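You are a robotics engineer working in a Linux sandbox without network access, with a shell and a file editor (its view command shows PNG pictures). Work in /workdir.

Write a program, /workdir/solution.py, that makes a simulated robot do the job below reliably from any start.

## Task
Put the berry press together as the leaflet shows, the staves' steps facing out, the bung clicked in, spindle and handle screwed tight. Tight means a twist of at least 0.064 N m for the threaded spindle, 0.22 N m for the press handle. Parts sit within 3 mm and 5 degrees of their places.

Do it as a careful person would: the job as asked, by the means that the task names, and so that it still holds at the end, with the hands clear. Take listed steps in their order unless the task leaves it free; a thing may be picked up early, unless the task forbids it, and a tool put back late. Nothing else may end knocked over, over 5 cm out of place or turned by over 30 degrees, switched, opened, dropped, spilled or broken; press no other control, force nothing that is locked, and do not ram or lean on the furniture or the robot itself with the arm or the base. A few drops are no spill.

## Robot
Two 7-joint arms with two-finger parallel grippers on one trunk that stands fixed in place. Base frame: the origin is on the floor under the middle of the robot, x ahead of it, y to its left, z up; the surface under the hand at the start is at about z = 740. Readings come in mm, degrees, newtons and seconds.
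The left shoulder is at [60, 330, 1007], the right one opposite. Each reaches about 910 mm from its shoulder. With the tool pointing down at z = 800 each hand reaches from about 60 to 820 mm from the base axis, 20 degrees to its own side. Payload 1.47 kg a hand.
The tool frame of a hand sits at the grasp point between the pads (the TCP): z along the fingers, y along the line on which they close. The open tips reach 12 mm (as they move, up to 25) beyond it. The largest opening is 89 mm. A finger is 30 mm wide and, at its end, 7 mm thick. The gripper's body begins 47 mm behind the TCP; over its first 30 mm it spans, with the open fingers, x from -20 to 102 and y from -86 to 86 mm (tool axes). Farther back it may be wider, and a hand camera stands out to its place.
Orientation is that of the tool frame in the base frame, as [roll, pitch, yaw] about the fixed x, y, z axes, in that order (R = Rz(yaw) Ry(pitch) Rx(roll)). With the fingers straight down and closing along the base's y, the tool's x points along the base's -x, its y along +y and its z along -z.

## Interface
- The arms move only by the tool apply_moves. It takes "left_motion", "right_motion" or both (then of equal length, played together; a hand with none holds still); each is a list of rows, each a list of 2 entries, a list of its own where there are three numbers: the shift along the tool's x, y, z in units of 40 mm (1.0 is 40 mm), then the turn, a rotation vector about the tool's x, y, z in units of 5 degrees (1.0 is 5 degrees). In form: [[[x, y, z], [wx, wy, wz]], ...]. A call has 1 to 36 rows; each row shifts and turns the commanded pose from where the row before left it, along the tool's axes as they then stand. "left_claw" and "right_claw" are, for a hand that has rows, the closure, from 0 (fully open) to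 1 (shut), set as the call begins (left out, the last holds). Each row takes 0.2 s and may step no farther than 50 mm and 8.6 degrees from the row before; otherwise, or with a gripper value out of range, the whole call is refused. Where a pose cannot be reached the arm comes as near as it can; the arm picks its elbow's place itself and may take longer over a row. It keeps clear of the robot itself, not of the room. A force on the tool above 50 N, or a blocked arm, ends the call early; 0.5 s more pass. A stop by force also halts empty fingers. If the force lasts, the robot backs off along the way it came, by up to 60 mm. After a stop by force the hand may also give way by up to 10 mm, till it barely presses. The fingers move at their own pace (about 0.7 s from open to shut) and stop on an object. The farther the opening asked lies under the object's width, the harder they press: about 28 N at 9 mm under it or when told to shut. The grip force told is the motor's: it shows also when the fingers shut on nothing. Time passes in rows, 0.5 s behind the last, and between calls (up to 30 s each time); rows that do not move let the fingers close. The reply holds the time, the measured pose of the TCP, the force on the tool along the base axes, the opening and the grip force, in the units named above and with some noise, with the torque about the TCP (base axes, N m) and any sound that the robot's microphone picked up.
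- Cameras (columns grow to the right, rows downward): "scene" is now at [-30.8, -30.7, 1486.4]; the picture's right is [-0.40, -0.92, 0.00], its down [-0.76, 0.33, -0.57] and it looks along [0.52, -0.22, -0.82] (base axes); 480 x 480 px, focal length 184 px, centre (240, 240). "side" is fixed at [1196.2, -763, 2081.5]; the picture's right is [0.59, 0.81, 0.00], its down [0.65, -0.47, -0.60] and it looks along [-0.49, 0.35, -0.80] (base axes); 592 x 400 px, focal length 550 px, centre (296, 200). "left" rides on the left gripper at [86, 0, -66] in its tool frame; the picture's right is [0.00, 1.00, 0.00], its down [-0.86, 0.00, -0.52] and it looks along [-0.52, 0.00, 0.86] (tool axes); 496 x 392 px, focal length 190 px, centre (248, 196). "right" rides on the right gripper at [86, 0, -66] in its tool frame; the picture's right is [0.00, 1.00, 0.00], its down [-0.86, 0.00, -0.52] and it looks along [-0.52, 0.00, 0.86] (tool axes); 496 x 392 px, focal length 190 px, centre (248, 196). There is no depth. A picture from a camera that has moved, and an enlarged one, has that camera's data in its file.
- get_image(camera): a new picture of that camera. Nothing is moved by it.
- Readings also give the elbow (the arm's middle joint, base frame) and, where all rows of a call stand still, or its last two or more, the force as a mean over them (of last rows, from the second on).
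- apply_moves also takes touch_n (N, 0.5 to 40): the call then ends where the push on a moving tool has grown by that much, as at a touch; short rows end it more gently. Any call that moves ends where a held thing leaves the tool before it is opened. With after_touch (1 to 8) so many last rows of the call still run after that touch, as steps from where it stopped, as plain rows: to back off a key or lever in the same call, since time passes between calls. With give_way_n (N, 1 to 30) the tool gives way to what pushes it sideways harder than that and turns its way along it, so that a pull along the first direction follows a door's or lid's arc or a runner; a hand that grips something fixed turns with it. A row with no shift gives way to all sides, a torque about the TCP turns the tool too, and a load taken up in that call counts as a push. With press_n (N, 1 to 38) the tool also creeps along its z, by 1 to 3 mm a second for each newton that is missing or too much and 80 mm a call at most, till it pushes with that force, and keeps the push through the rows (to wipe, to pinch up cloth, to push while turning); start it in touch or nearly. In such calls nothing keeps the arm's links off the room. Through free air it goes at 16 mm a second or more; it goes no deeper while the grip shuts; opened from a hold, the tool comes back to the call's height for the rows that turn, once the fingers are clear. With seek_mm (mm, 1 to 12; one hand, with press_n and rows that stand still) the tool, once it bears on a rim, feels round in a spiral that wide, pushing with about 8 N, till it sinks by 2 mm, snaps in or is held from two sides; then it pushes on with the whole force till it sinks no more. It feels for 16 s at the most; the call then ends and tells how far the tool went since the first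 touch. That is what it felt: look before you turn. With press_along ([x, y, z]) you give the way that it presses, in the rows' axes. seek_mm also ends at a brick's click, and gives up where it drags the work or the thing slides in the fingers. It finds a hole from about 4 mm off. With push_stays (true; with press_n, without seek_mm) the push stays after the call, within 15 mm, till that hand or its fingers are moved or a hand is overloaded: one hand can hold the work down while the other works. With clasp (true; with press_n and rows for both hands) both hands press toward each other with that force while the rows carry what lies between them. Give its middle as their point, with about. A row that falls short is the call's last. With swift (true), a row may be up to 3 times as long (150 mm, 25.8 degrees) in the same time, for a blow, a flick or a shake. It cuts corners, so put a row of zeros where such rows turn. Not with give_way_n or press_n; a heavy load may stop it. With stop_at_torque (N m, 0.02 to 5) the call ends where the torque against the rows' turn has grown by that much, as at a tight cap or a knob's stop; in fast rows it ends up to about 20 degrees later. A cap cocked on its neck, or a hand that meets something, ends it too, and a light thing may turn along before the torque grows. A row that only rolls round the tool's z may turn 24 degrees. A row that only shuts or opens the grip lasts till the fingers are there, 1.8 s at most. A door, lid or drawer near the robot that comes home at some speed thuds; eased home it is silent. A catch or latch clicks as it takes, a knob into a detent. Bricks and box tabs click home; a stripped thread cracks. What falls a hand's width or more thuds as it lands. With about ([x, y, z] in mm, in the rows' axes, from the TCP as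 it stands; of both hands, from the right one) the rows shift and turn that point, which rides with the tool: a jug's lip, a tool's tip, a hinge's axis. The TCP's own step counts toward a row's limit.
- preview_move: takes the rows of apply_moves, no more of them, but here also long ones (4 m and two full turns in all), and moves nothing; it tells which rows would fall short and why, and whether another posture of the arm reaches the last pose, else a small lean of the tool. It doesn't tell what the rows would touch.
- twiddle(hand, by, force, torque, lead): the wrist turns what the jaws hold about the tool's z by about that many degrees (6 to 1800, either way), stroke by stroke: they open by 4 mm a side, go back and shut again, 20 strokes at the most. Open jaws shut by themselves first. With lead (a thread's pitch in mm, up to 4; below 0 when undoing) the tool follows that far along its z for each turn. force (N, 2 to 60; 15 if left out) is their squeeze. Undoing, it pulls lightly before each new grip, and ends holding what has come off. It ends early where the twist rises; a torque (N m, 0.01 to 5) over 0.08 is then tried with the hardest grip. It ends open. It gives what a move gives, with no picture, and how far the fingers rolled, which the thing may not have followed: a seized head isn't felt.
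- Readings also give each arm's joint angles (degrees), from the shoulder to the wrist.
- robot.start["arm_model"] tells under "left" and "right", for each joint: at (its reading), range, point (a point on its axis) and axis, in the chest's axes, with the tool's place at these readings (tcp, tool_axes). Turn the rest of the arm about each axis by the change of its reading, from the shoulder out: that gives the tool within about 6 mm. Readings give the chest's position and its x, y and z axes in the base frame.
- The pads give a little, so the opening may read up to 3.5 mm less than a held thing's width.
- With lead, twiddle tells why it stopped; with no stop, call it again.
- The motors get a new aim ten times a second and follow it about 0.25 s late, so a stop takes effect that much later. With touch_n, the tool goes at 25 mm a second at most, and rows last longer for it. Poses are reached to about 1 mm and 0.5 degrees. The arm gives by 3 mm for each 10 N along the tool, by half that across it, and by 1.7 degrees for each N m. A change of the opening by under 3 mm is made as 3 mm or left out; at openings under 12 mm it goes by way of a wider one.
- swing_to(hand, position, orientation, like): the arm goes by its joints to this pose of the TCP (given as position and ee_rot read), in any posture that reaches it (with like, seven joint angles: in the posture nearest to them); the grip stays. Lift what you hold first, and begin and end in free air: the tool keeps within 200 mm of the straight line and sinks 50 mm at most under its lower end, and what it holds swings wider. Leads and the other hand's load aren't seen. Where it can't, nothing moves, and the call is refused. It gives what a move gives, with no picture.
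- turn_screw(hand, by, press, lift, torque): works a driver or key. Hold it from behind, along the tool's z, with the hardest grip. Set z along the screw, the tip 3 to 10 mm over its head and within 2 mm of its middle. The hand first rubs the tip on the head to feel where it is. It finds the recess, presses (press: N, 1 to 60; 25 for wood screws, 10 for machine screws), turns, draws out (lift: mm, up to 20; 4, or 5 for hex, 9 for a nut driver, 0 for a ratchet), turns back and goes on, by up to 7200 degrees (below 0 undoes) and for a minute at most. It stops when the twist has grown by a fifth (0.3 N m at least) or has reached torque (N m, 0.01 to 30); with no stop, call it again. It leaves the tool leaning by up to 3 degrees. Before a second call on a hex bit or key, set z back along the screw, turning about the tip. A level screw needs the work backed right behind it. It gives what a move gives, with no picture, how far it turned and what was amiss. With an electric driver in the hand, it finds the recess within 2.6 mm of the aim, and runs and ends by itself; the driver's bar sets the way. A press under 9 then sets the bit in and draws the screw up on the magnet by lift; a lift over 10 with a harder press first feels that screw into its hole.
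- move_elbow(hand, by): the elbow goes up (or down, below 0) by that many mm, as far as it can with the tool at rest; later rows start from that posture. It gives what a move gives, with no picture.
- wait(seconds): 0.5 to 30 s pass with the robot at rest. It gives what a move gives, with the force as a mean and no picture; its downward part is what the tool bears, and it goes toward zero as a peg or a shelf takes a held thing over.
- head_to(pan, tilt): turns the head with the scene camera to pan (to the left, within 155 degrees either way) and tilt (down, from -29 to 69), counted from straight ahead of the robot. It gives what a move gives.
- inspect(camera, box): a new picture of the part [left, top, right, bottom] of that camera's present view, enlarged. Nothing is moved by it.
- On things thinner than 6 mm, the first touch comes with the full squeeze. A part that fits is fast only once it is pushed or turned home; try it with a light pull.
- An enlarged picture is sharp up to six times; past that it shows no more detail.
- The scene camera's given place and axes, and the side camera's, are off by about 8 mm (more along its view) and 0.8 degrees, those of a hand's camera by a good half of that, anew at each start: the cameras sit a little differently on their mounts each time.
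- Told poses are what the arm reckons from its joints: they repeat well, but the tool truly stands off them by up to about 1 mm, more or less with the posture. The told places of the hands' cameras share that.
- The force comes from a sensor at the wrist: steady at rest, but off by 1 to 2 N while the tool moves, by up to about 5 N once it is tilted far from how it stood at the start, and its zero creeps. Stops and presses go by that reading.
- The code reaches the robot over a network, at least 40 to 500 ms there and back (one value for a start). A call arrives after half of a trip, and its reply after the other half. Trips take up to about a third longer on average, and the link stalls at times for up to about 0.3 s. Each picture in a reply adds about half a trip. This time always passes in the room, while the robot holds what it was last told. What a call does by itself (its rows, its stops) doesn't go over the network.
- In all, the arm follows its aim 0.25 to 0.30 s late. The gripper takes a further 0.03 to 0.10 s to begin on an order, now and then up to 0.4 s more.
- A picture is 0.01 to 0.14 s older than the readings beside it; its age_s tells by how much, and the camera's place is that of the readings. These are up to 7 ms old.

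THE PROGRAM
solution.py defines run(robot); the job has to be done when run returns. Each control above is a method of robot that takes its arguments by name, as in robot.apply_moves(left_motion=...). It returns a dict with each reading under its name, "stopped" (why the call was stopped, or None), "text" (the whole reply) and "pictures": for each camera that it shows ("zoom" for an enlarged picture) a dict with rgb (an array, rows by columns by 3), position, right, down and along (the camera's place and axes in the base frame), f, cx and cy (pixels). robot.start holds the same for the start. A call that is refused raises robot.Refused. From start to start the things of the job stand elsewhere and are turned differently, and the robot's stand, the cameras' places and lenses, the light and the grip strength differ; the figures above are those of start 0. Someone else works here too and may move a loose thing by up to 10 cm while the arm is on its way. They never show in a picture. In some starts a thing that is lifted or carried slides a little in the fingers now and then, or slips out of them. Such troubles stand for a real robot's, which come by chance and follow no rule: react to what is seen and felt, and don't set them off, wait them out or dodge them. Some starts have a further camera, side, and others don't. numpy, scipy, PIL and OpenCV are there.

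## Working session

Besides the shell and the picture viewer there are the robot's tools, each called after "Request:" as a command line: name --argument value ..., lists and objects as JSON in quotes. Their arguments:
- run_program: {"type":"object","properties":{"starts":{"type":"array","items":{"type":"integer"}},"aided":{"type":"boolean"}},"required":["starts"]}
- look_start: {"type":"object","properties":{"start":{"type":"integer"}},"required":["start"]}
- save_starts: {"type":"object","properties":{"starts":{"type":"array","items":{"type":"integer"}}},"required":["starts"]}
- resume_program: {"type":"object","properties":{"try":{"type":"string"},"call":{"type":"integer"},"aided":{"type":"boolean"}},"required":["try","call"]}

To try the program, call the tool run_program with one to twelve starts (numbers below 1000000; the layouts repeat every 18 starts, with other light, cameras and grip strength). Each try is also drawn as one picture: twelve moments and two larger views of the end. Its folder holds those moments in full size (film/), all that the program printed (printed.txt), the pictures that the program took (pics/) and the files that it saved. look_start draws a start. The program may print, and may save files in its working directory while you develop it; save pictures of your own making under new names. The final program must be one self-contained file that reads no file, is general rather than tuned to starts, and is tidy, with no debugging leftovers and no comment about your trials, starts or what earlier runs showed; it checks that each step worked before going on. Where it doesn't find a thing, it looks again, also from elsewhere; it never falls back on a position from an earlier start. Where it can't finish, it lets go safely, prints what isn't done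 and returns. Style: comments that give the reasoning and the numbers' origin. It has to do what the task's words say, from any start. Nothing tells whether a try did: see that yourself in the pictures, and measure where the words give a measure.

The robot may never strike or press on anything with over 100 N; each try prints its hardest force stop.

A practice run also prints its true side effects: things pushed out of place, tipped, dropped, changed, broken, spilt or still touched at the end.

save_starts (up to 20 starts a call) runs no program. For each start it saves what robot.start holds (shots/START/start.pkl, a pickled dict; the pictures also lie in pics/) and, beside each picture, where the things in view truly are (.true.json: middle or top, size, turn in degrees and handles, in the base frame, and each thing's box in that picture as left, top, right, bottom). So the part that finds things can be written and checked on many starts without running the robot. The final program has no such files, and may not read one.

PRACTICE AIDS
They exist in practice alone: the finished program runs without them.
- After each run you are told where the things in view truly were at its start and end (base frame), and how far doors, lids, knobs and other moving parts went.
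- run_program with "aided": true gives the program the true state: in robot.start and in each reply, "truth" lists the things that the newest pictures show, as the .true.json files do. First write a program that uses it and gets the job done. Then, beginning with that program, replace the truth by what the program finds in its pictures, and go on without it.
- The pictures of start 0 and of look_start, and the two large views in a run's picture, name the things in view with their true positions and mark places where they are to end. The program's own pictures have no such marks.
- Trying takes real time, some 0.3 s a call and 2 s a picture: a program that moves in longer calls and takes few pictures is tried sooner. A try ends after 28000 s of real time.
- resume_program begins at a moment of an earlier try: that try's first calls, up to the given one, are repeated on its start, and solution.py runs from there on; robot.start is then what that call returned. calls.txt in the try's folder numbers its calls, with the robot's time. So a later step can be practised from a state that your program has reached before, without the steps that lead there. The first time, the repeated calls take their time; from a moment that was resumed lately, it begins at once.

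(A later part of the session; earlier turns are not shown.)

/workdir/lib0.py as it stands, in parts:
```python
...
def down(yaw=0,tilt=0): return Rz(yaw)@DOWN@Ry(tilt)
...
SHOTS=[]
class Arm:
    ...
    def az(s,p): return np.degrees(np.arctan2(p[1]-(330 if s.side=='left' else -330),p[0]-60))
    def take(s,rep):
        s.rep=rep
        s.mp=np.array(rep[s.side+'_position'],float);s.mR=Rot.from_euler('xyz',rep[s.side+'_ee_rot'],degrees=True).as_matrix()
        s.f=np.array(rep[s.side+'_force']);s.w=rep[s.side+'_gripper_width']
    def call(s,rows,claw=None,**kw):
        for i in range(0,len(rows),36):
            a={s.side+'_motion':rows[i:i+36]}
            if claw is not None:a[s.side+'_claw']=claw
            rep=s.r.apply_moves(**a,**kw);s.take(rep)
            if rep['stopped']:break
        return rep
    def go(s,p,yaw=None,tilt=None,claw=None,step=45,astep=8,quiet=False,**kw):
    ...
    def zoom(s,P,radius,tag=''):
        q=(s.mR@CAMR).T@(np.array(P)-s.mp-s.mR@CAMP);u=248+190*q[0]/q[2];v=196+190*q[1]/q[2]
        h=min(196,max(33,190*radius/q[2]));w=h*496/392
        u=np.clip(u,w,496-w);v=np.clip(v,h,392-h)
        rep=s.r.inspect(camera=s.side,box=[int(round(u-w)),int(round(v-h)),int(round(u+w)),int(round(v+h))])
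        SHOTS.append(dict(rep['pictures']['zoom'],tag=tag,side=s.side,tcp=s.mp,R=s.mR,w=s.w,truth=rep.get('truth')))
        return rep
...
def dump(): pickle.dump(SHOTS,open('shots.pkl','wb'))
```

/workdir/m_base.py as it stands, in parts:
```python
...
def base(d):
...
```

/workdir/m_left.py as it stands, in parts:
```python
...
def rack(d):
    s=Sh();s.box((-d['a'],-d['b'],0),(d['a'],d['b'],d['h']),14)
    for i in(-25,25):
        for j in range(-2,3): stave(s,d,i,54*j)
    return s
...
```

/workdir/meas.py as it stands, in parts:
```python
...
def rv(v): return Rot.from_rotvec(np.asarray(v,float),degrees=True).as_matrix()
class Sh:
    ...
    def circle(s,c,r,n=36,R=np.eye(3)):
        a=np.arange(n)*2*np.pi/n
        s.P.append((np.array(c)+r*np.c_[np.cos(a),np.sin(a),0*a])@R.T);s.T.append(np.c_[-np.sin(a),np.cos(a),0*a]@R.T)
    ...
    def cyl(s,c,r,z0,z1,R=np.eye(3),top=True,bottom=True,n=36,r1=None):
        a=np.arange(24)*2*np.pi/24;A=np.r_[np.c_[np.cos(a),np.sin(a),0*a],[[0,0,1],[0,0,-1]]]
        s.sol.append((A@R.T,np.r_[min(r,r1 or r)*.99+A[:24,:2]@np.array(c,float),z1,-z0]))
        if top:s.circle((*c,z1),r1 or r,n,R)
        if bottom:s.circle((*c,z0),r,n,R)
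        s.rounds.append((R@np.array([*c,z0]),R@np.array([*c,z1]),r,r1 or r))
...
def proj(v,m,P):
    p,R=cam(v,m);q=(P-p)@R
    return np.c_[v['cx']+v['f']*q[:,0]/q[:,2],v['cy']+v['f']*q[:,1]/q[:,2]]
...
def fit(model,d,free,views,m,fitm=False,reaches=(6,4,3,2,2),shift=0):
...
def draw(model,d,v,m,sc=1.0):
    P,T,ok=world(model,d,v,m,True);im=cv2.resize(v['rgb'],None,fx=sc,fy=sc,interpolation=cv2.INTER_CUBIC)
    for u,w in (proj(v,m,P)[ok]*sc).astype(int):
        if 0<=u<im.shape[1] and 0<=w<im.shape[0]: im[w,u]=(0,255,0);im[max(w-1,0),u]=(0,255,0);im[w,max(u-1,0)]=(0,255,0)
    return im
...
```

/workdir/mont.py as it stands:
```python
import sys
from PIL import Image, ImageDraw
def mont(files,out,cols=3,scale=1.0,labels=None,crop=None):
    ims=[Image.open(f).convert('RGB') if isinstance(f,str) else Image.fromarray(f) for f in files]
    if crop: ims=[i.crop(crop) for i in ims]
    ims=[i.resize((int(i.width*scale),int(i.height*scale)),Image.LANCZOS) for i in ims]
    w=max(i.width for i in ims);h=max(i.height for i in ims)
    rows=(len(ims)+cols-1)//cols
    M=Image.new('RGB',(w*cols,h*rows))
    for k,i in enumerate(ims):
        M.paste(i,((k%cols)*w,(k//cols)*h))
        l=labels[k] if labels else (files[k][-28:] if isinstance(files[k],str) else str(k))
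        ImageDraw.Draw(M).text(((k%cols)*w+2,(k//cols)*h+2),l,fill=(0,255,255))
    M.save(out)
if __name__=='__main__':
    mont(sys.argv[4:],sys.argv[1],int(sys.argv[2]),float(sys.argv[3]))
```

View /workdir/m.png

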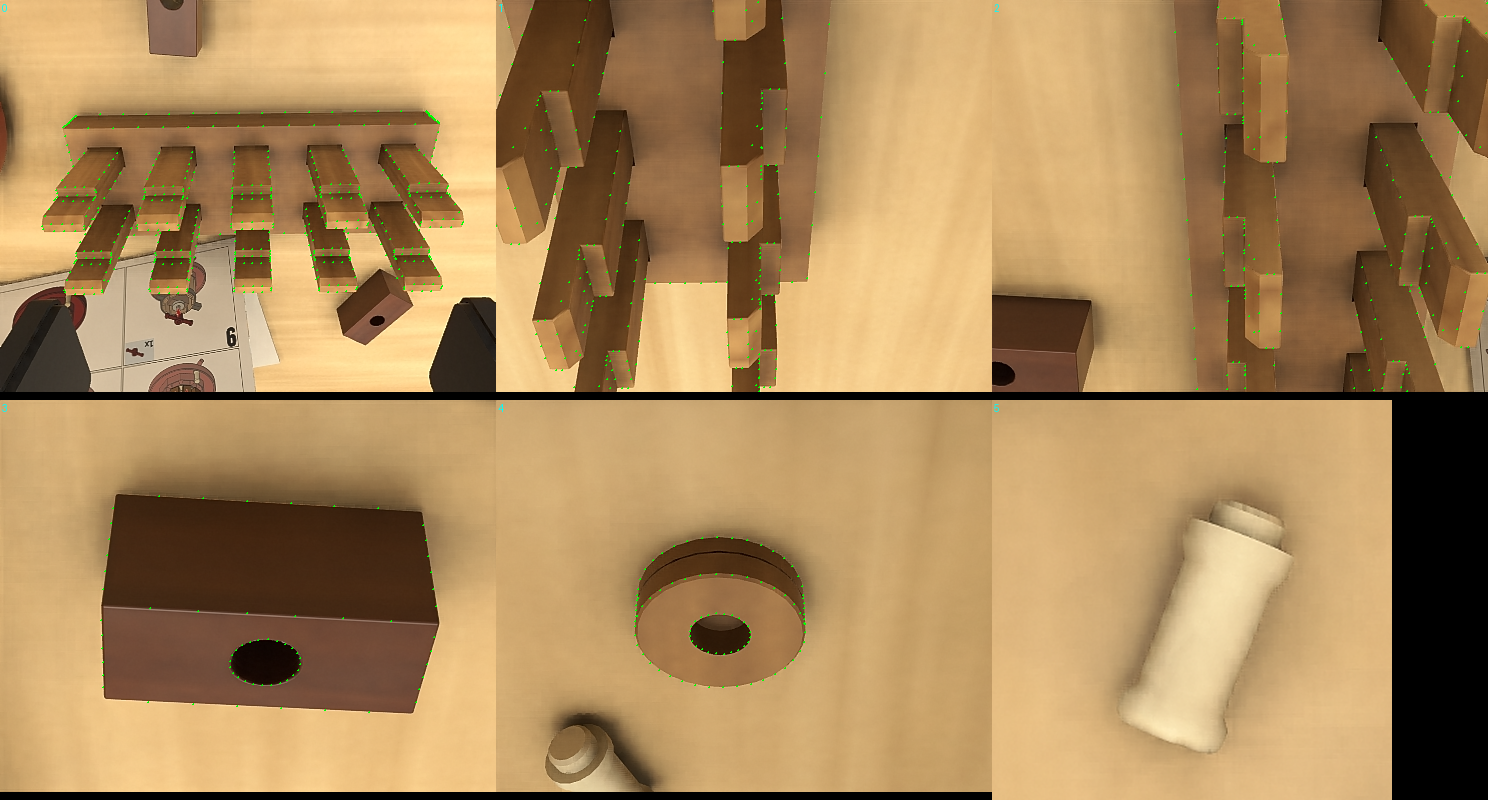

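```bash
cd /workdir; cat > m_left2.py <<'E'
from m_left import *
d,m=pickle.load(open('rack.pkl','rb'));W=V('rack')+V('stave')
d.update(zc=103.5,xs=1.2)
d,m=fit(rack,d,[k for k in d if k not in('z',)],W,m,True,(3,2,2,1.5))
pickle.dump((d,m),open('rack.pkl','wb'))
def bung(d):
    s=Sh();R=rv([0,90,0]);c=(-d['zc'],0)
    s.cyl(c,d['rw'],-9,9,R,top=False,bottom=False)
    s.cyl(c,d['rf'],-d['a'],-d['a']+2,R,top=False)
    s.cyl(c,d['rp'],-d['p'],-d['a'],R,top=False)
    s.cyl(c,d['rk'],d['b']-4.5,d['b']-2,R,top=False,bottom=False)
    s.cyl(c,d['rk']-2,d['b']-2,d['b'],R,bottom=False);s.rounds.pop()
    return s
e=dict(x=334.3,y=-74.5,z=740,yaw=112,zc=8,rw=6.7,rf=8.2,a=16,p=21.5,rp=5.8,rk=8.2,b=16)
e,_=fit(bung,e,['x','y','yaw'],V('bung'),m,False,(10,8),shift=20)
e,_=fit(bung,e,[k for k in e if k not in('z','a')],V('bung'),m,False,(10,8,6,4,3))
mont([draw(bung,e,v,m)[60:330,100:400] for v in V('bung')],'m.png',5)
E
python3 m_left2.py
cat > main0.py <<'E'
def run(robot):
    L=Arm(robot,'left');R=Arm(robot,'right')
    L.go([380,300,1050],60)
    R.go([470,-400,900],90)
    R.go([690,-600,900],90) if 0 else None
    L.go([330,200,800],90)
    for claw in (0,.3,.5,.65,.8,.9,1):
        L.go([330,200,780],claw=claw,quiet=True);L.call([[[0,0,0],[0,0,0]]]*2)
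        rep=L.go([330,200,745],touch_n=2,step=3,quiet=True)
        print(claw,L.w,L.mp,L.f,rep['stopped'])
        L.go([330,200,780],quiet=True)
    L.go([400,100,950],90,claw=0)
    for claw in (0,.6,.9):
        L.go([400,0,950],180,claw=claw)
        L.call([[[0,0,0],[0,0,0]]]*3)
        rep=robot.get_image(camera='left');SHOTS.append(dict(rep['pictures']['left'],tag='own',w=L.w))
        for yaw in (180,270):
            L.go([400,0,950],yaw,quiet=True)
            R.go([400,-260,960],90,-55,quiet=True)
            R.zoom([400,0,1010],150,'grip');SHOTS[-1].update(ltcp=L.mp,lR=L.mR,lw=L.w)
    dump()
E
cat lib0.py main0.py > solution.py
```

```text
{'x': 519.6, 'y': 29.75, 'yaw': 179.94, 'a': 47.98, 'b': 134.92, 'h': 27.75, 'w': 11.89, 't': 7.36, 'zs': 85.52, 'xs': 1.45, 'zc': 106.73, 'xt': -2.01, 'H': 110.6} m [-1.59 -2.83 14.61 -0.15 -0.31  0.4 ] med 0.28 3332
{'x': 334.6, 'y': -74.27, 'yaw': 110.79} m [-1.59 -2.83 14.61 -0.15 -0.31  0.4 ] med 1.43 595
{'x': 334.62, 'y': -74.46, 'yaw': 110.89, 'zc': 8.46, 'rw': 6.95, 'rf': 8.44, 'p': 19.57, 'rp': 5.75, 'rk': 8.56, 'b': 15.91} m [-1.59 -2.83 14.61 -0.15 -0.31  0.4 ] med 0.63 593
```

Request:
run_program --starts '[0]' --aided true

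```text
start 0: the program ran to its end; ended at 83 s after 59 calls; force stops 0; side effects: none; picture: runs/007_start0/film.png
truly, at the start (base frame, mm): oak stave middle [495.0, 138.0, 798.0], turned 180.0 degrees; oak stave middle [495.0, 84.0, 798.0], turned 180.0 degrees; oak stave middle [495.0, 30.0, 798.0], turned 180.0 degrees; oak stave middle [495.0, -24.0, 798.0], turned 180.0 degrees; oak stave middle [495.0, -78.0, 798.0], turned 180.0 degrees; oak stave middle [545.0, 138.0, 798.0], turned 180.0 degrees; oak stave middle [545.0, 84.0, 798.0], turned 180.0 degrees; oak stave middle [545.0, 30.0, 798.0], turned 180.0 degrees; oak stave middle [545.0, -24.0, 798.0], turned 180.0 degrees; oak stave middle [545.0, -78.0, 798.0], turned 180.0 degrees; steel hoop middle [601.0, -513.0, 748.0], turned 4.0 degrees; pressing plate middle [309.0, -425.0, 757.0], turned -85.0 degrees; spacer block middle [388.0, -16.0, 757.0], turned -5.0 degrees; spacer block middle [669.0, 149.0, 757.0], turned 147.0 degrees; iron pressure washer middle [401.0, -401.0, 745.0], turned 76.0 degrees; threaded spindle middle [385.0, -549.0, 801.0], turned -76.0 degrees
truly, at the end (base frame, mm): oak stave middle [495.0, 138.0, 798.0], turned 180.0 degrees; oak stave middle [495.0, 84.0, 798.0], turned 180.0 degrees; oak stave middle [495.0, 30.0, 798.0], turned 180.0 degrees; oak stave middle [495.0, -24.0, 798.0], turned 180.0 degrees; oak stave middle [495.0, -78.0, 798.0], turned 180.0 degrees; oak stave middle [545.0, 138.0, 798.0], turned 180.0 degrees; oak stave middle [545.0, 84.0, 798.0], turned 180.0 degrees; oak stave middle [545.0, 30.0, 798.0], turned 180.0 degrees; oak stave middle [545.0, -24.0, 798.0], turned 180.0 degrees; oak stave middle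 [545.0, -78.0, 798.0], turned 180.0 degrees; steel hoop middle [601.0, -513.0, 748.0], turned 4.0 degrees; pressing plate middle [309.0, -425.0, 757.0], turned -85.0 degrees; spacer block middle [388.0, -16.0, 757.0], turned -5.0 degrees; spacer block middle [669.0, 149.0, 757.0], turned 147.0 degrees; iron pressure washer middle [401.0, -401.0, 745.0], turned 76.0 degrees; threaded spindle middle [385.0, -549.0, 801.0], turned -76.0 degrees
l [ 380.  300. 1050.] 60 0 err [-0.2  0.4  0.7] [-0.4 -0.  -0.1] f [ 0.  -0.4  0. ] w 88.8 None [15, -31, -8, 132, -4, 79, -111]
r [ 470. -400.  900.] 90 0 err [0.2 0.3 0. ] [-0.2  0.1  0.3] f [ 0.1 -0.1 -0.3] w 88.8 None [-48, -7, 38, 134, 5, 51, 76]
l [330. 200. 800.] 90 0 err [-0.2  0.7 -0.8] [0.5 0.  0.3] f [0.4 0.  0.2] w 88.8 None [17, -13, 10, 163, 3, 30, -66]
0 88.8 [330.3 199.5 752.3] [ 0.3 -0.1  1.1] stopped in row 11 (left hand): the force on the tool changed by as much as was asked; the commanded pose now lies on the row's line, as far along as the tool got
0.3 62.0 [330.3 200.9 760.7] [ 0.2 -0.2  0.7] stopped in row 8 (left hand): the force on the tool changed by as much as was asked; the commanded pose now lies on the row's line, as far along as the tool got
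0.5 44.8 [330.4 199.7 763.4] [ 0.3 -0.1  0.6] stopped in row 8 (left hand): the force on the tool changed by as much as was asked; the commanded pose now lies on the row's line, as far along as the tool got
0.65 30.8 [330.  199.8 764.9] [ 0.1 -0.1  1.2] stopped in row 7 (left hand): the force on the tool changed by as much as was asked; the commanded pose now lies on the row's line, as far along as the tool got
0.8 18.0 [330.7 200.3 765.2] [0.3 0.2 1.2] stopped in row 7 (left hand): the force on the tool changed by as much as was asked; the commanded pose now lies on the row's line, as far along as the tool got
0.9 8.0 [330.2 200.2 765. ] [0.2 0.  1. ] stopped in row 7 (left hand): the force on the tool changed by as much as was asked; the commanded pose now lies on the row's line, as far along as the tool got
1 0.0 [330.7 200.1 764.5] [0.4 0.  0. ] stopped in row 8 (left hand): the force on the tool changed by as much as was asked; the commanded pose now lies on the row's line, as far along as the tool got
l [400. 100. 950.] 90 0 err [-0.9 -0.5 -0.5] [ 0.1 -0.  -0.3] f [0.4 0.  0. ] w 88.8 None [20, -10, 13, 131, 3, 59, -58]
l [400.   0. 950.] 180 0 err [0.  0.  0.2] [ 0.2 -0.1  0.1] f [ 0.2  0.  -0.1] w 88.8 None [21, 2, 23, 118, -1, 61, 45]
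l [400.   0. 950.] 180 0 err [-0.4 -0.1 -0.1] [ 0.1 -0.1 -0.2] f [0.3 0.4 0.1] w 35.6 None [22, 2, 23, 118, -1, 60, 45]
l [400.   0. 950.] 180 0 err [ 0.2 -0.4  0.1] [0.3 0.2 0.1] f [ 0.4 -0.1  0.3] w 9.2 None [22, 2, 23, 117, -1, 61, 45]
```

```bash
cd /workdir
python3 - <<'E'
from meas import *
S=pickle.load(open('runs/007_start0/shots.pkl','rb'))
_,mr=pickle.load(open('base.pkl','rb'))
out=[]
for v in [s for s in S if s['tag']=='grip']:
    # ortho view on the plane through the left TCP that faces the right camera (base x-z plane)
    g=np.arange(-130,130,.65);h=np.arange(200,-40,-.65);X,Z=np.meshgrid(g,h)
    P=np.c_[v['ltcp'][0]+X.ravel(),v['ltcp'][1]+0*X.ravel(),v['ltcp'][2]+Z.ravel()]
    uv=(proj(v,mr,P)-.5).astype(np.float32).reshape(len(h),len(g),2)
    o=cv2.remap((255*(v['rgb']/255)**.6).astype(np.uint8),uv[...,0],uv[...,1],cv2.INTER_CUBIC)
    for x in range(-120,121,20):
        for z in range(-20,200,20): cv2.circle(o,(int((x+130)/.65),int((200-z)/.65)),1 if x and z else 2,(0,255,0),-1)
    out.append(o)
mont([out[i] for i in(0,2,4,1,3,5)],'m2.png',3)
mont([s['rgb'] for s in S if s['tag']=='own'],'m.png',3,.8)
E
```

```text
(no output)
```

View /workdir/m2.png

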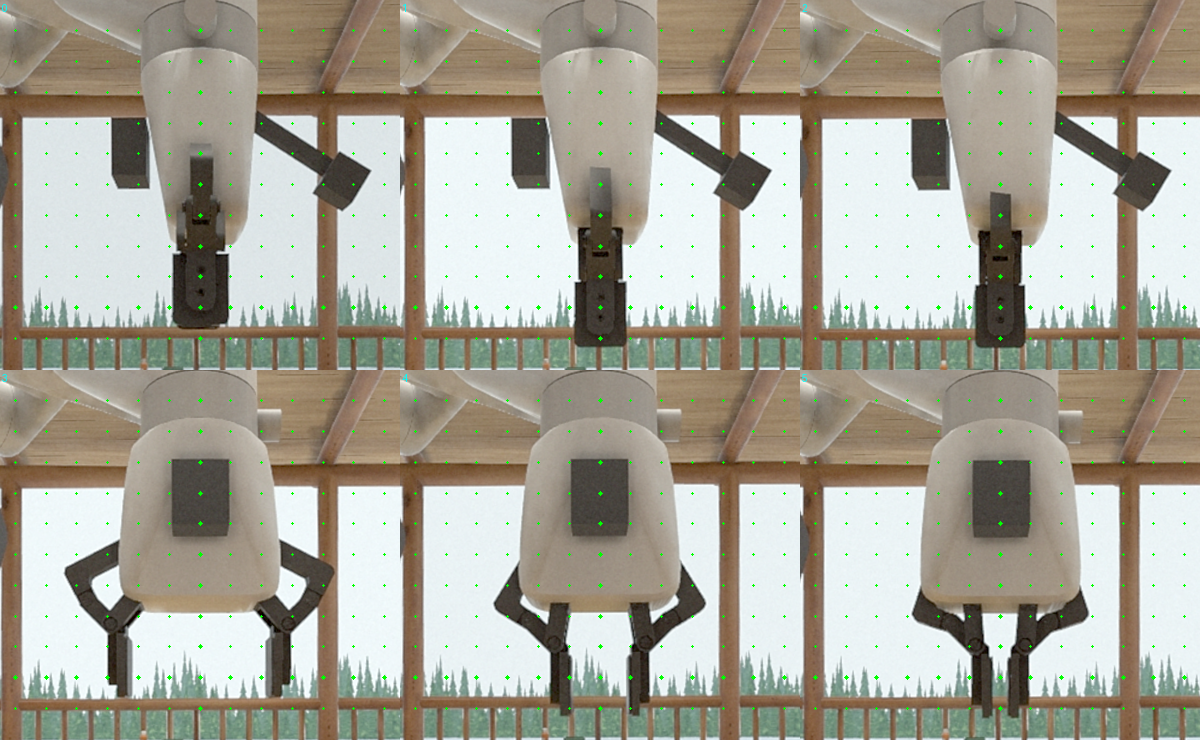

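View /workdir/m.png

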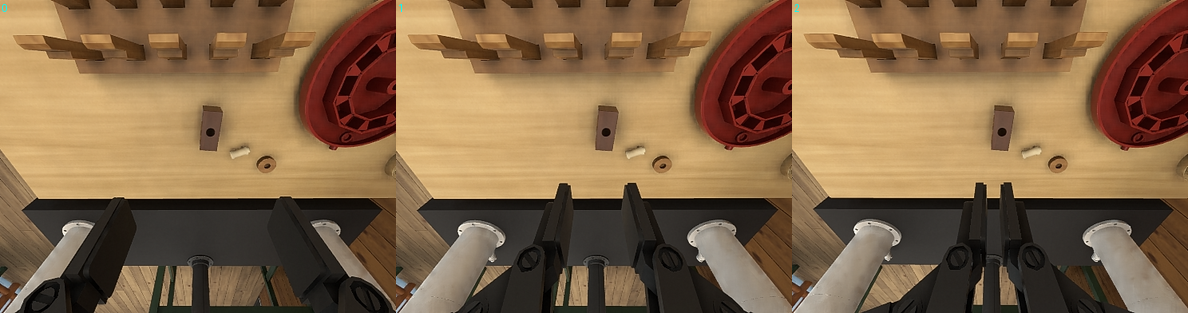

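```bash
cd /workdir
cat >> lib0.py <<'E'
def say(rep,a):
    ex=[l for l in rep['text'].split('\n') if not l.startswith(('time','left_','right_','chest','head pan'))]
    print('   ',a.mp,'f',a.f,'t',rep[a.side+'_torque'],'w',a.w,rep[a.side+'_gripper_force'],' | '.join(ex)[:420])
def grip(a,w):
    rep=a.call([[[0,0,0],[0,0,0]]],claw=float(np.clip(1-w/88.8,0,1)));say(rep,a);return rep
def exact(a,p,yaw=None,tilt=None,**kw):
    a.go(p,yaw,tilt,quiet=True,**kw)
    for _ in range(2):
        if np.linalg.norm(a.mp-p)>.5: a.go(p,quiet=True)
    print('   exact err',(a.mp-p).round(1))
def touch(a,dz,n=4,step=3,**kw):
    rep=a.go(a.mp+[0,0,-dz],step=step,touch_n=n,quiet=True,**kw);say(rep,a);return rep
def press(a,n,rows=5,**kw):
    rep=a.call([[[0,0,0],[0,0,0]]]*rows,press_n=n,**kw);say(rep,a);return rep
def up(a,dz,**kw): return a.go(a.mp+[0,0,dz],quiet=True,**kw)
def U(d): return np.array([np.cos(np.radians(d)),np.sin(np.radians(d)),0])
Z=np.array([0,0,1.])
def tr(rep,name): print('   truth',[(t['centre'],t['yaw'],t['tilt']) for t in rep.get('truth') or [] if name in t['name']])
E
cat > main0.py <<'E'
B=np.array([454.5,-250.1,740]);BY=180.1
def run(robot):
    L=Arm(robot,'left');R=Arm(robot,'right')
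    L.go([380,300,1050],60)
    print('bung')
    c=np.array([334.6,-74.5,748.46]);h=U(110.9);phi=55
    R.go([340,-100,900],110.9,0,claw=.6)
    corner=c+h*10;corner[2]=741.5
    Rp=down(110.9,phi);p=corner-Rp@[-16,0,25.2]
    R.go(p+60*Z,110.9,phi);exact(R,p);grip(R,0)
    sh=R.mR.T@(c-h*16-R.mp)
    up(R,100);R.zoom(R.mp+R.mR@[0,0,25],35,'held')
    seat=B+81.7*U(BY)+22*Z
    Rq=down(25,phi-90);q=seat-Rq@sh
    R.go(q+60*Z,25,phi-90);R.zoom(seat+30*Z,50,'held')
    exact(R,q+8*Z);R.zoom(seat+10*Z,35,'held')
    touch(R,12,3,1);R.zoom(seat+10*Z,35,'held')
    along=(R.mR.T@-Z).tolist()
    for n in (8,16,24,34):
        rep=press(R,n,press_along=along)
        if 'click' in rep['text']:break
    R.zoom(seat+10*Z,35,'held')
    grip(R,30);up(R,80);R.go([350,-300,900],95.5,0,claw=.4);R.zoom(seat+10*Z,35,'held')
    print('plate')
    R.go([308.4,-425.3,830],95.5,0);exact(R,[308.4,-425.3,740+19+25]);grip(R,0);say(up(R,100),R)
    R.go(B+[0,0,110],BY-90);exact(R,B+[0,0,55+44]);touch(R,45,5);tr(R.zoom(B+50*Z,60,'plate'),'plate');grip(R,42);up(R,130)
    print('spindle')
    R.go([384.1,-549,920],90,claw=.65);exact(R,[384.1,-549,857.8-25+25]);grip(R,0);say(up(R,50,step=10),R)
    R.go(B+[0,0,220],180);tr(R.zoom(R.mp-70*Z,60,'spindle'),'spindle')
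    exact(R,B+[0,0,50+113+5]);touch(R,30,4,1);tr(R.zoom(B+60*Z,40,'spindle'),'spindle')
    dump()
E
cat lib0.py main0.py > solution.py
```

```text
(no output)
```

Request:
run_program --starts '[0]' --aided true

```text
start 0: the program ran to its end; ended at 71 s after 51 calls; force stops 0; side effects: berry spindle is still touched; picture: runs/008_start0/film.png
truly, at the start (base frame, mm): oak stave middle [495.0, 138.0, 798.0], turned 180.0 degrees; oak stave middle [495.0, 84.0, 798.0], turned 180.0 degrees; oak stave middle [495.0, 30.0, 798.0], turned 180.0 degrees; oak stave middle [495.0, -24.0, 798.0], turned 180.0 degrees; oak stave middle [495.0, -78.0, 798.0], turned 180.0 degrees; oak stave middle [545.0, 138.0, 798.0], turned 180.0 degrees; oak stave middle [545.0, 84.0, 798.0], turned 180.0 degrees; oak stave middle [545.0, 30.0, 798.0], turned 180.0 degrees; oak stave middle [545.0, -24.0, 798.0], turned 180.0 degrees; oak stave middle [545.0, -78.0, 798.0], turned 180.0 degrees; steel hoop middle [601.0, -513.0, 748.0], turned 4.0 degrees; pressing plate middle [309.0, -425.0, 757.0], turned -85.0 degrees; spacer block middle [388.0, -16.0, 757.0], turned -5.0 degrees; spacer block middle [669.0, 149.0, 757.0], turned 147.0 degrees; iron pressure washer middle [401.0, -401.0, 745.0], turned 76.0 degrees; threaded spindle middle [385.0, -549.0, 801.0], turned -76.0 degrees
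truly, at the end (base frame, mm): oak stave middle [495.0, 138.0, 798.0], turned 180.0 degrees; oak stave middle [495.0, 84.0, 798.0], turned 180.0 degrees; oak stave middle [495.0, 30.0, 798.0], turned 180.0 degrees; oak stave middle [495.0, -24.0, 798.0], turned 180.0 degrees; oak stave middle [495.0, -78.0, 798.0], turned 180.0 degrees; oak stave middle [545.0, 138.0, 798.0], turned 180.0 degrees; oak stave middle [545.0, 84.0, 798.0], turned 180.0 degrees; oak stave middle [545.0, 30.0, 798.0], turned 180.0 degrees; oak stave middle [545.0, -24.0, 798.0], turned 180.0 degrees; oak stave middle [545.0, -78.0, 798.0], turned 180.0 degrees; steel hoop middle [601.0, -513.0, 748.0], turned 4.0 degrees; pressing plate middle [455.0, -249.0, 777.0], turned -90.0 degrees; spacer block middle [388.0, -16.0, 757.0], turned -5.0 degrees; spacer block middle [669.0, 149.0, 757.0], turned 147.0 degrees; iron pressure washer middle [401.0, -401.0, 745.0], turned 76.0 degrees; threaded spindle middle [455.0, -250.0, 845.0], turned 14.0 degrees
4.5] t [0.42, -0.54, 0.08] w 15.9 28.0 right joints allow a turn about the tool's z of: [40.0, -360.0]
    [ 363.4 -242.2  794.8] f [-0.1  2.4 15.9] t [0.93, -0.78, 0.04] w 33.2 2.3 right joints allow a turn about the tool's z of: [40.0, -360.0]
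r [ 350. -300.  900.] 96 0 err [ 0.  -0.4 -0.1] [-0.   0.   0.1] f [ 0.2 -0.3 -0.3] w 53.6 None [59, -48, -50, 155, -38, 66, 122]
plate
r [ 308.4 -425.3  830. ] 96 0 err [-0.2  0.7 -0.5] [ 0.2  0.  -0.1] f [ 0.1 -0.1  0. ] w 53.6 None [38, -55, -66, 163, -57, 63, 106]
   exact err [ 0.7  0.1 -0.8]
    [ 309.  -425.1  783.2] f [0.2 0.1 0.1] t [0.01, 0.0, 0.0] w 31.2 28.8 right joints allow a turn about the tool's z of: [110.0, -290.0]
    [ 308.6 -425.   883.3] f [ 0.2 -0.1 -0.7] t [0.02, 0.01, 0.01] w 31.2 28.4 right joints allow a turn about the tool's z of: [170.0, -300.0]
r [ 454.5 -250.1  850. ] 90 0 err [ 1.1 -0.4  0.1] [-0.1 -0.   0. ] f [ 0.2 -0.5 -0.8] w 31.2 None [96, -19, -84, 139, -27, 46, 121]
   exact err [-0.1  0.3  0.3]
    [ 454.5 -249.4  803.1] f [0.3 0.1 0.4] t [-0.02, -0.01, 0.01] w 31.2 27.5 right joints allow a turn about the tool's z of: [60.0, -320.0] | stopped in row 14 (right hand): the force on the tool changed by as much as was asked; the commanded pose now lies on the row's line, as far along as the tool got
   truth [([455.0, -249.0, 777.0], -90.0, 0)]
    [ 454.5 -249.4  803.1] f [ 0.  -0.2  0.3] t [0.03, 0.0, 0.01] w 42.0 0.1 right joints allow a turn about the tool's z of: [60.0, -320.0]
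spindle
r [ 384.1 -549.   920. ] 90 0 err [1.3 0.6 0.2] [-0.   0.1  0.1] f [ 0.2 -0.3 -0.2] w 31.2 None [50, -48, -71, 134, -47, 73, 94]
   exact err [ 1.   0.8 -0.6]
    [ 384.9 -548.5  857.4] f [ 0.1 -0.2  0. ] t [0.02, 0.03, 0.01] w 11.2 27.0 right joints allow a turn about the tool's z of: [110.0, -280.0]
    [ 384.7 -549.2  907.2] f [ 0.  -0.1 -1. ] t [0.01, 0.0, 0.01] w 11.2 27.7 right joints allow a turn about the tool's z of: [110.0, -280.0]
r [ 454.5 -250.1  960. ] 180 0 err [-0.2  0.   1.6] [ 0.2  0.1 -0. ] f [ 0.1 -0.3 -0.7] w 11.2 None [96, -47, -68, 128, -43, 78, 47]
   truth [([454.0, -249.0, 904.0], 14.0, 0)]
   exact err [-0.6  0.5  0.3]
    [ 454.4 -249.8  902.1] f [ 0.   0.3 -0.4] t [0.05, 0.02, 0.03] w 11.2 28.2 right joints allow a turn about the tool's z of: [150.0, -240.0] | stopped in row 8 (right hand): the force on the tool changed by as much as was asked; the commanded pose now lies on the row's line, as far along as the tool got
   truth [([455.0, -250.0, 845.0], 14.0, 0)]
```

```bash
cd /workdir; d=$(ls -d runs/* | tail -1); head -12 $d/printed.txt; tail -2 $d/calls.txt; python3 mont.py m.png 3 0.8 $d/pics/*zoom.png
```

```text
l [ 380.  300. 1050.] 60 0 err [-0.4  0.1 -0.1] [0.  0.  0.1] f [ 0.3 -0.4  0. ] w 88.8 None [15, -31, -8, 132, -4, 79, -110]
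bung
r [ 340. -100.  900.] 111 0 err [-0.3  0.8  0.5] [-0.4  0.1 -0. ] f [0.  0.  0.4] w 36.0 None [-17, -26, 54, 143, 26, 56, 88]
r [326.9 -54.4 829.1] 111 55 err [ 1.3 -0.2  0.6] [ 0.3 -0.3 -0.1] f [ 0.1 -0.1 -0.6] w 36.0 None [-55, -53, 114, 117, 4, 74, 121]
   exact err [-0.2 -0.3  0. ]
    [326.6 -54.7 769.1] f [ 0.  -0.2 -0.5] t [-0.05, -0.02, 0.01] w 15.9 27.8 right joints allow a turn about the tool's z of: [50.0, -330.0]
r [ 353.9 -258.5  859.4] 25 -35 err [-2.5 22.8  1. ] [-5.2  8.9  9.6] f [ 0.6  0.  -0.5] w 15.9 None [-17, -46, 42, 173, 68, 37, 113]
   exact err [ 2.4 13.4 31.6]
    [ 358.2 -244.7  839.9] f [0.1 0.  0.1] t [0.03, 0.01, 0.02] w 15.9 27.9 right hand out of reach, approached as far as the arm can: row 1 (row 1: joint 4, 7 at its end (1 is at the shoulder); short by 1.0 mm and 8.0 degrees) | right joints allow a turn about the tool's z of: [0.0, -360.0]
    [ 357.9 -245.1  822.2] f [ 0.3 -0.4  0. ] t [0.04, 0.04, 0.04] w 15.9 27.4 right joints allow a turn about the tool's z of: [0.0, -360.0]
    [ 361.6 -242.8  807.2] f [ 0.6  4.4 13.8] t [0.27, -0.13, 0.1] w 15.9 27.5 right joints allow a turn about the tool's z of: [0.0, -360.0]
    [ 366.  -242.3  804.8] f [ 4.7  6.6 22.5] t [0.38, -0.33, 0.1] w 15.9 28.0 right joints allow a turn about the tool's z of: [10.0, -360.0]
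50 70.8 s apply_moves
51 71.0 s inspect
```

View /workdir/m.png

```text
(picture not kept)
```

```bash
cd /workdir
cat > main0.py <<'E'
B=np.array([454.5,-250.1,740]);BY=180.1
def run(robot):
    R=Arm(robot,'right')
    print(robot.preview_move(right_motion=[[[0,0,-2],[0,0,0]],[[-12,0,0],[0,0,0]],[[0,0,0],[0,0,40]]])['text'][:900])
    press(R,5)
    for k in range(6):
        rep=robot.twiddle(hand='right',by=360,force=20,torque=0.08,lead=2);R.take(rep);say(rep,R)
        tr(R.zoom(B+60*Z,40,'spindle'),'spindle')
        if 'twist' in rep['text']: break
    dump()
E
cat lib0.py main0.py > solution.py
```

```text
(no output)
```

Request:
resume_program --try "008_start0" --call 50 --aided true

```text
start 0: the program ran to its end; ended at 243 s after 14 calls; force stops 0; side effects: none; picture: runs/009_start0/film.png
truly, at the start (base frame, mm): oak stave middle [495.0, 138.0, 798.0], turned 180.0 degrees; oak stave middle [495.0, 84.0, 798.0], turned 180.0 degrees; oak stave middle [495.0, 30.0, 798.0], turned 180.0 degrees; oak stave middle [495.0, -24.0, 798.0], turned 180.0 degrees; oak stave middle [495.0, -78.0, 798.0], turned 180.0 degrees; oak stave middle [545.0, 138.0, 798.0], turned 180.0 degrees; oak stave middle [545.0, 84.0, 798.0], turned 180.0 degrees; oak stave middle [545.0, 30.0, 798.0], turned 180.0 degrees; oak stave middle [545.0, -24.0, 798.0], turned 180.0 degrees; oak stave middle [545.0, -78.0, 798.0], turned 180.0 degrees; steel hoop middle [601.0, -513.0, 748.0], turned 4.0 degrees; pressing plate middle [309.0, -425.0, 757.0], turned -85.0 degrees; spacer block middle [388.0, -16.0, 757.0], turned -5.0 degrees; spacer block middle [669.0, 149.0, 757.0], turned 147.0 degrees; iron pressure washer middle [401.0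, -401.0, 745.0], turned 76.0 degrees; threaded spindle middle [385.0, -549.0, 801.0], turned -76.0 degrees
truly, at the end (base frame, mm): oak stave middle [495.0, 138.0, 798.0], turned 180.0 degrees; oak stave middle [495.0, 84.0, 798.0], turned 180.0 degrees; oak stave middle [495.0, 30.0, 798.0], turned 180.0 degrees; oak stave middle [495.0, -24.0, 798.0], turned 180.0 degrees; oak stave middle [495.0, -78.0, 798.0], turned 180.0 degrees; oak stave middle [545.0, 138.0, 798.0], turned 180.0 degrees; oak stave middle [545.0, 84.0, 798.0], turned 180.0 degrees; oak stave middle [545.0, 30.0, 798.0], turned 180.0 degrees; oak stave middle [545.0, -24.0, 798.0], turned 180.0 degrees; oak stave middle [545.0, -78.0, 798.0], turned 180.0 degrees; steel hoop middle [601.0, -513.0, 748.0], turned 4.0 degrees; pressing plate middle [455.0, -249.0, 777.0], turned -90.0 degrees; spacer block middle [388.0, -16.0, 757.0], turned -5.0 degrees; spacer block middle [669.0, 149.0, 757.0], turned 147.0 degrees; iron pressure washer middle [401.0, -401.0, 745.0], turned 76.0 degrees; threaded spindle middle [455.0, -250.0, 838.0], turned 22.0 degrees
right hand would fall short: row 2, 3 (row 2: the arm would meet the robot's body; short by 165.0 mm and 0.0 degrees; another posture of the arm reaches the last pose)
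    [ 454.4 -249.5  901.9] f [-1.9 -1.2  4.5] t [0.05, 0.1, 0.02] w 11.2 27.6 right joints allow a turn about the tool's z of: [150.0, -240.0]
    [ 454.3 -249.8  900.8] f [0.3 0.2 0.1] t [-0.03, 0.05, 0.01] w 18.4 0.1 fingers rolled: 360.0 | strokes: 4
   truth [([455.0, -250.0, 844.0], 14.0, 0)]
    [ 455.  -249.5  899.5] f [0.2 0.1 0. ] t [-0.02, 0.03, 0.01] w 18.4 0.1 fingers rolled: 360.0 | strokes: 4
   truth [([455.0, -250.0, 843.0], 14.0, 0)]
    [ 455.1 -249.6  898.5] f [ 0.2  0.4 -0.1] t [-0.07, 0.02, 0.02] w 18.4 0.0 fingers rolled: 360.0 | strokes: 4
   truth [([455.0, -250.0, 841.0], 15.0, 0)]
    [ 454.7 -249.5  897.1] f [ 0.1  0.3 -0.2] t [-0.05, 0.01, 0.01] w 18.4 0.1 fingers rolled: 360.0 | strokes: 4
   truth [([455.0, -250.0, 840.0], 14.0, 0)]
    [ 454.3 -249.7  896. ] f [0.1 0.3 0. ] t [-0.06, 0.01, 0.02] w 18.4 0.0 fingers rolled: 360.0 | strokes: 4
   truth [([455.0, -250.0, 839.0], 14.0, 0)]
    [ 454.3 -250.   894.7] f [0.4 0.2 0. ] t [-0.03, 0.07, 0.02] w 18.4 0.2 fingers rolled: 323.0 | strokes: 5 | stopped: the twist at the wrist rose to the torque asked for
   truth [([455.0, -250.0, 838.0], 22.0, 0)]
```

```bash
cd /workdir
tail -1 runs/009_start0/calls.txt
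cat > main0.py <<'E'
B=np.array([454.5,-250.1,740]);BY=180.1
def run(robot):
    R=Arm(robot,'right');L=Arm(robot,'left')
    up(R,100)
    slots=[np.array([x,y,746.]) for y in (-78,-24,30,84,138) for x in (495,545)]
    for k,s in enumerate(slots):
        s=s+[-.3,-.2,0]
        th=BY+18+36*k
        def wrap(y,p): return (y-R.az(p))%360+R.az(p)
        side=min((90,-90),key=lambda g:max(abs(wrap(180+g,s)-R.az(s)-180),abs(wrap(th+g,B)-R.az(B)-180)))
        g=s-3*U(180)+(84.6+25.2)*Z
        R.go([g[0],g[1],900],wrap(180+side,s),claw=.72,quiet=True);R.go(g,quiet=True);grip(R,0)
        foot=R.mR.T@(s-R.mp);foot[1]=np.sign(foot[1])*3
        up(R,30,step=10);R.go(R.mp+[-40,-40,60],quiet=True)
        if k==0:
            R.go([380,-120,900],quiet=True);R.go([380,-120,856],quiet=True);touch(R,12,2,1);grip(R,25);up(R,60);tr(R.zoom([380,-120,790],70,'stood'),'stave') if 0 else R.zoom([380,-120,790],70,'stood')
            R.go([380,-120,850],quiet=True);grip(R,0)
        R.go([R.mp[0],R.mp[1],1000],quiet=True) if k==0 else None
        t=B+55*U(th)+20*Z;yaw=wrap(th+side,B);p=t-down(yaw)@foot
        R.go([430,-130,1010],quiet=True)
        R.go([p[0],p[1],1015],yaw,quiet=True)
        exact(R,p+28*Z)
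        if k in(0,5,9):R.zoom(t+50*Z,70,'stave')
        touch(R,34,5,2);print(k,'depth err',(R.mp-p).round(1),R.rep['right_joint angles'])
        grip(R,18);R.go([R.mp[0],R.mp[1],960],quiet=True)
        if R.rep['right_elbow'][2]<1200: R.take(robot.move_elbow(hand='right',by=150));print('elbow',R.rep['right_elbow'])
    tr(R.zoom(B+80*Z,90,'ring'),'stave')
    dump()
E
cat lib0.py main0.py > solution.py
```

```text
64 243.1 s inspect
```

Request:
resume_program --try "009_start0" --call 63 --aided true

```text
start 0: the program ran to its end; ended at 486 s after 136 calls; force stops 0; side effects: none; picture: runs/010_start0/film.png
truly, at the start (base frame, mm): oak stave middle [495.0, 138.0, 798.0], turned 180.0 degrees; oak stave middle [495.0, 84.0, 798.0], turned 180.0 degrees; oak stave middle [495.0, 30.0, 798.0], turned 180.0 degrees; oak stave middle [495.0, -24.0, 798.0], turned 180.0 degrees; oak stave middle [495.0, -78.0, 798.0], turned 180.0 degrees; oak stave middle [545.0, 138.0, 798.0], turned 180.0 degrees; oak stave middle [545.0, 84.0, 798.0], turned 180.0 degrees; oak stave middle [545.0, 30.0, 798.0], turned 180.0 degrees; oak stave middle [545.0, -24.0, 798.0], turned 180.0 degrees; oak stave middle [545.0, -78.0, 798.0], turned 180.0 degrees; steel hoop middle [601.0, -513.0, 748.0], turned 4.0 degrees; pressing plate middle [309.0, -425.0, 757.0], turned -85.0 degrees; spacer block middle [388.0, -16.0, 757.0], turned -5.0 degrees; spacer block middle [669.0, 149.0, 757.0], turned 147.0 degrees; iron pressure washer middle [401.0, -401.0, 745.0], turned 76.0 degrees; threaded spindle middle [385.0, -549.0, 801.0], turned -76.0 degrees
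truly, at the end (base frame, mm): oak stave middle [424.0, -207.0, 812.0], turned 126.0 degrees; oak stave middle [487.0, -207.0, 812.0], turned 54.0 degrees; oak stave middle [506.0, -267.0, 812.0], turned -18.0 degrees; oak stave middle [455.0, -304.0, 812.0], turned -90.0 degrees; oak stave middle [404.0, -267.0, 812.0], turned -162.0 degrees; oak stave middle [404.0, -233.0, 812.0], turned 162.0 degrees; oak stave middle [455.0, -196.0, 812.0], turned 90.0 degrees; oak stave middle [506.0, -234.0, 812.0], turned 18.0 degrees; oak stave middle [486.0, -293.0, 812.0], turned -54.0 degrees; oak stave middle [423.0, -293.0, 812.0], turned -126.0 degrees; steel hoop middle [601.0, -513.0, 748.0], turned 4.0 degrees; pressing plate middle [455.0, -249.0, 777.0], turned -90.0 degrees; spacer block middle [388.0, -16.0, 757.0], turned -5.0 degrees; spacer block middle [669.0, 149.0, 757.0], turned 147.0 degrees; iron pressure washer middle [401.0, -401.0, 745.0], turned 76.0 degrees; threaded spindle middle [455.0, -250.0, 838.0], turned 22.0 degrees
 a turn about the tool's z of: [120.0, -230.0]
    [548.5  84.2 855.1] f [ 0.1  0.3 -0.1] t [-0.06, 0.03, 0.02] w 8.8 27.7 right joints allow a turn about the tool's z of: [230.0, -150.0]
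   exact err [-0.   0.4 -0.3]
    [ 454.3 -198.3  869.1] f [-0.5 -0.9  1. ] t [-0.12, 0.13, -0.02] w 8.8 27.2 right joints allow a turn about the tool's z of: [200.0, -190.0] | stopped in row 17 (right hand): the force on the tool changed by as much as was asked; the commanded pose now lies on the row's line, as far along as the tool got
7 depth err [-0.5 -0.2  0. ] [-45.2, -5.0, 63.5, 136.9, 6.0, 45.1, 13.9]
    [ 455.2 -197.4  869.2] f [0.1 0.  0.1] t [-0.03, 0.02, 0.02] w 18.0 0.1 right joints allow a turn about the tool's z of: [200.0, -190.0]
    [497.8 138.  856.6] f [ 0.2  0.2 -0.2] t [-0.04, 0.01, 0.01] w 9.2 27.9 right joints allow a turn about the tool's z of: [210.0, -160.0]
   exact err [ 0.4  0.4 -0. ]
    [ 424.1 -207.9  870.8] f [ 0.3 -0.5  0.6] t [-0.05, 0.03, 0.02] w 8.8 27.9 right joints allow a turn about the tool's z of: [180.0, -210.0] | stopped in row 16 (right hand): the force on the tool changed by as much as was asked; the commanded pose now lies on the row's line, as far along as the tool got
8 depth err [0.1 0.1 0.2] [-89.4, 24.2, 109.5, 141.7, -30.5, 50.8, 6.2]
    [ 424.1 -207.9  870.7] f [0.2 0.1 0. ] t [-0.03, 0.03, 0.01] w 18.0 0.0 right joints allow a turn about the tool's z of: [180.0, -210.0]
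    [547.4 137.9 855.1] f [ 0.3  0.4 -0.1] t [-0.07, 0.04, 0.01] w 9.2 28.6 right joints allow a turn about the tool's z of: [220.0, -150.0]
   exact err [ 0.3 -0.3  0.3]
    [ 406.  -234.2  868.6] f [0.5 0.1 0.4] t [-0.11, -0.04, 0.01] w 8.8 28.1 right joints allow a turn about the tool's z of: [220.0, -170.0] | stopped in row 17 (right hand): the force on the tool changed by as much as was asked; the commanded pose now lies on the row's line, as far along as the tool got
9 depth err [ 1.  -0.2 -0.5] [-91.5, 38.3, 109.4, 145.1, -43.7, 58.2, -22.5]
    [ 405.9 -234.2  868.5] f [0.2 0.5 0. ] t [-0.08, 0.02, 0.01] w 18.0 0.2 right joints allow a turn about the tool's z of: [220.0, -170.0]
   truth [([424.0, -207.0, 812.0], 126.0, 0), ([487.0, -207.0, 812.0], 54.0, 0), ([506.0, -267.0, 812.0], -18.0, 0), ([455.0, -304.0, 812.0], -90.0, 0), ([404.0, -267.0, 812.0], -162.0, 0), ([404.0, -233.0, 812.0], 162.0, 0), ([455.0, -196.0, 812.0], 90.0, 0), ([506.0, -234.0, 812.0], 18.0, 0), ([486.0, -293.0, 812.0], -54.0, 0), ([423.0, -293.0, 812.0], -126.0, 0)]
```

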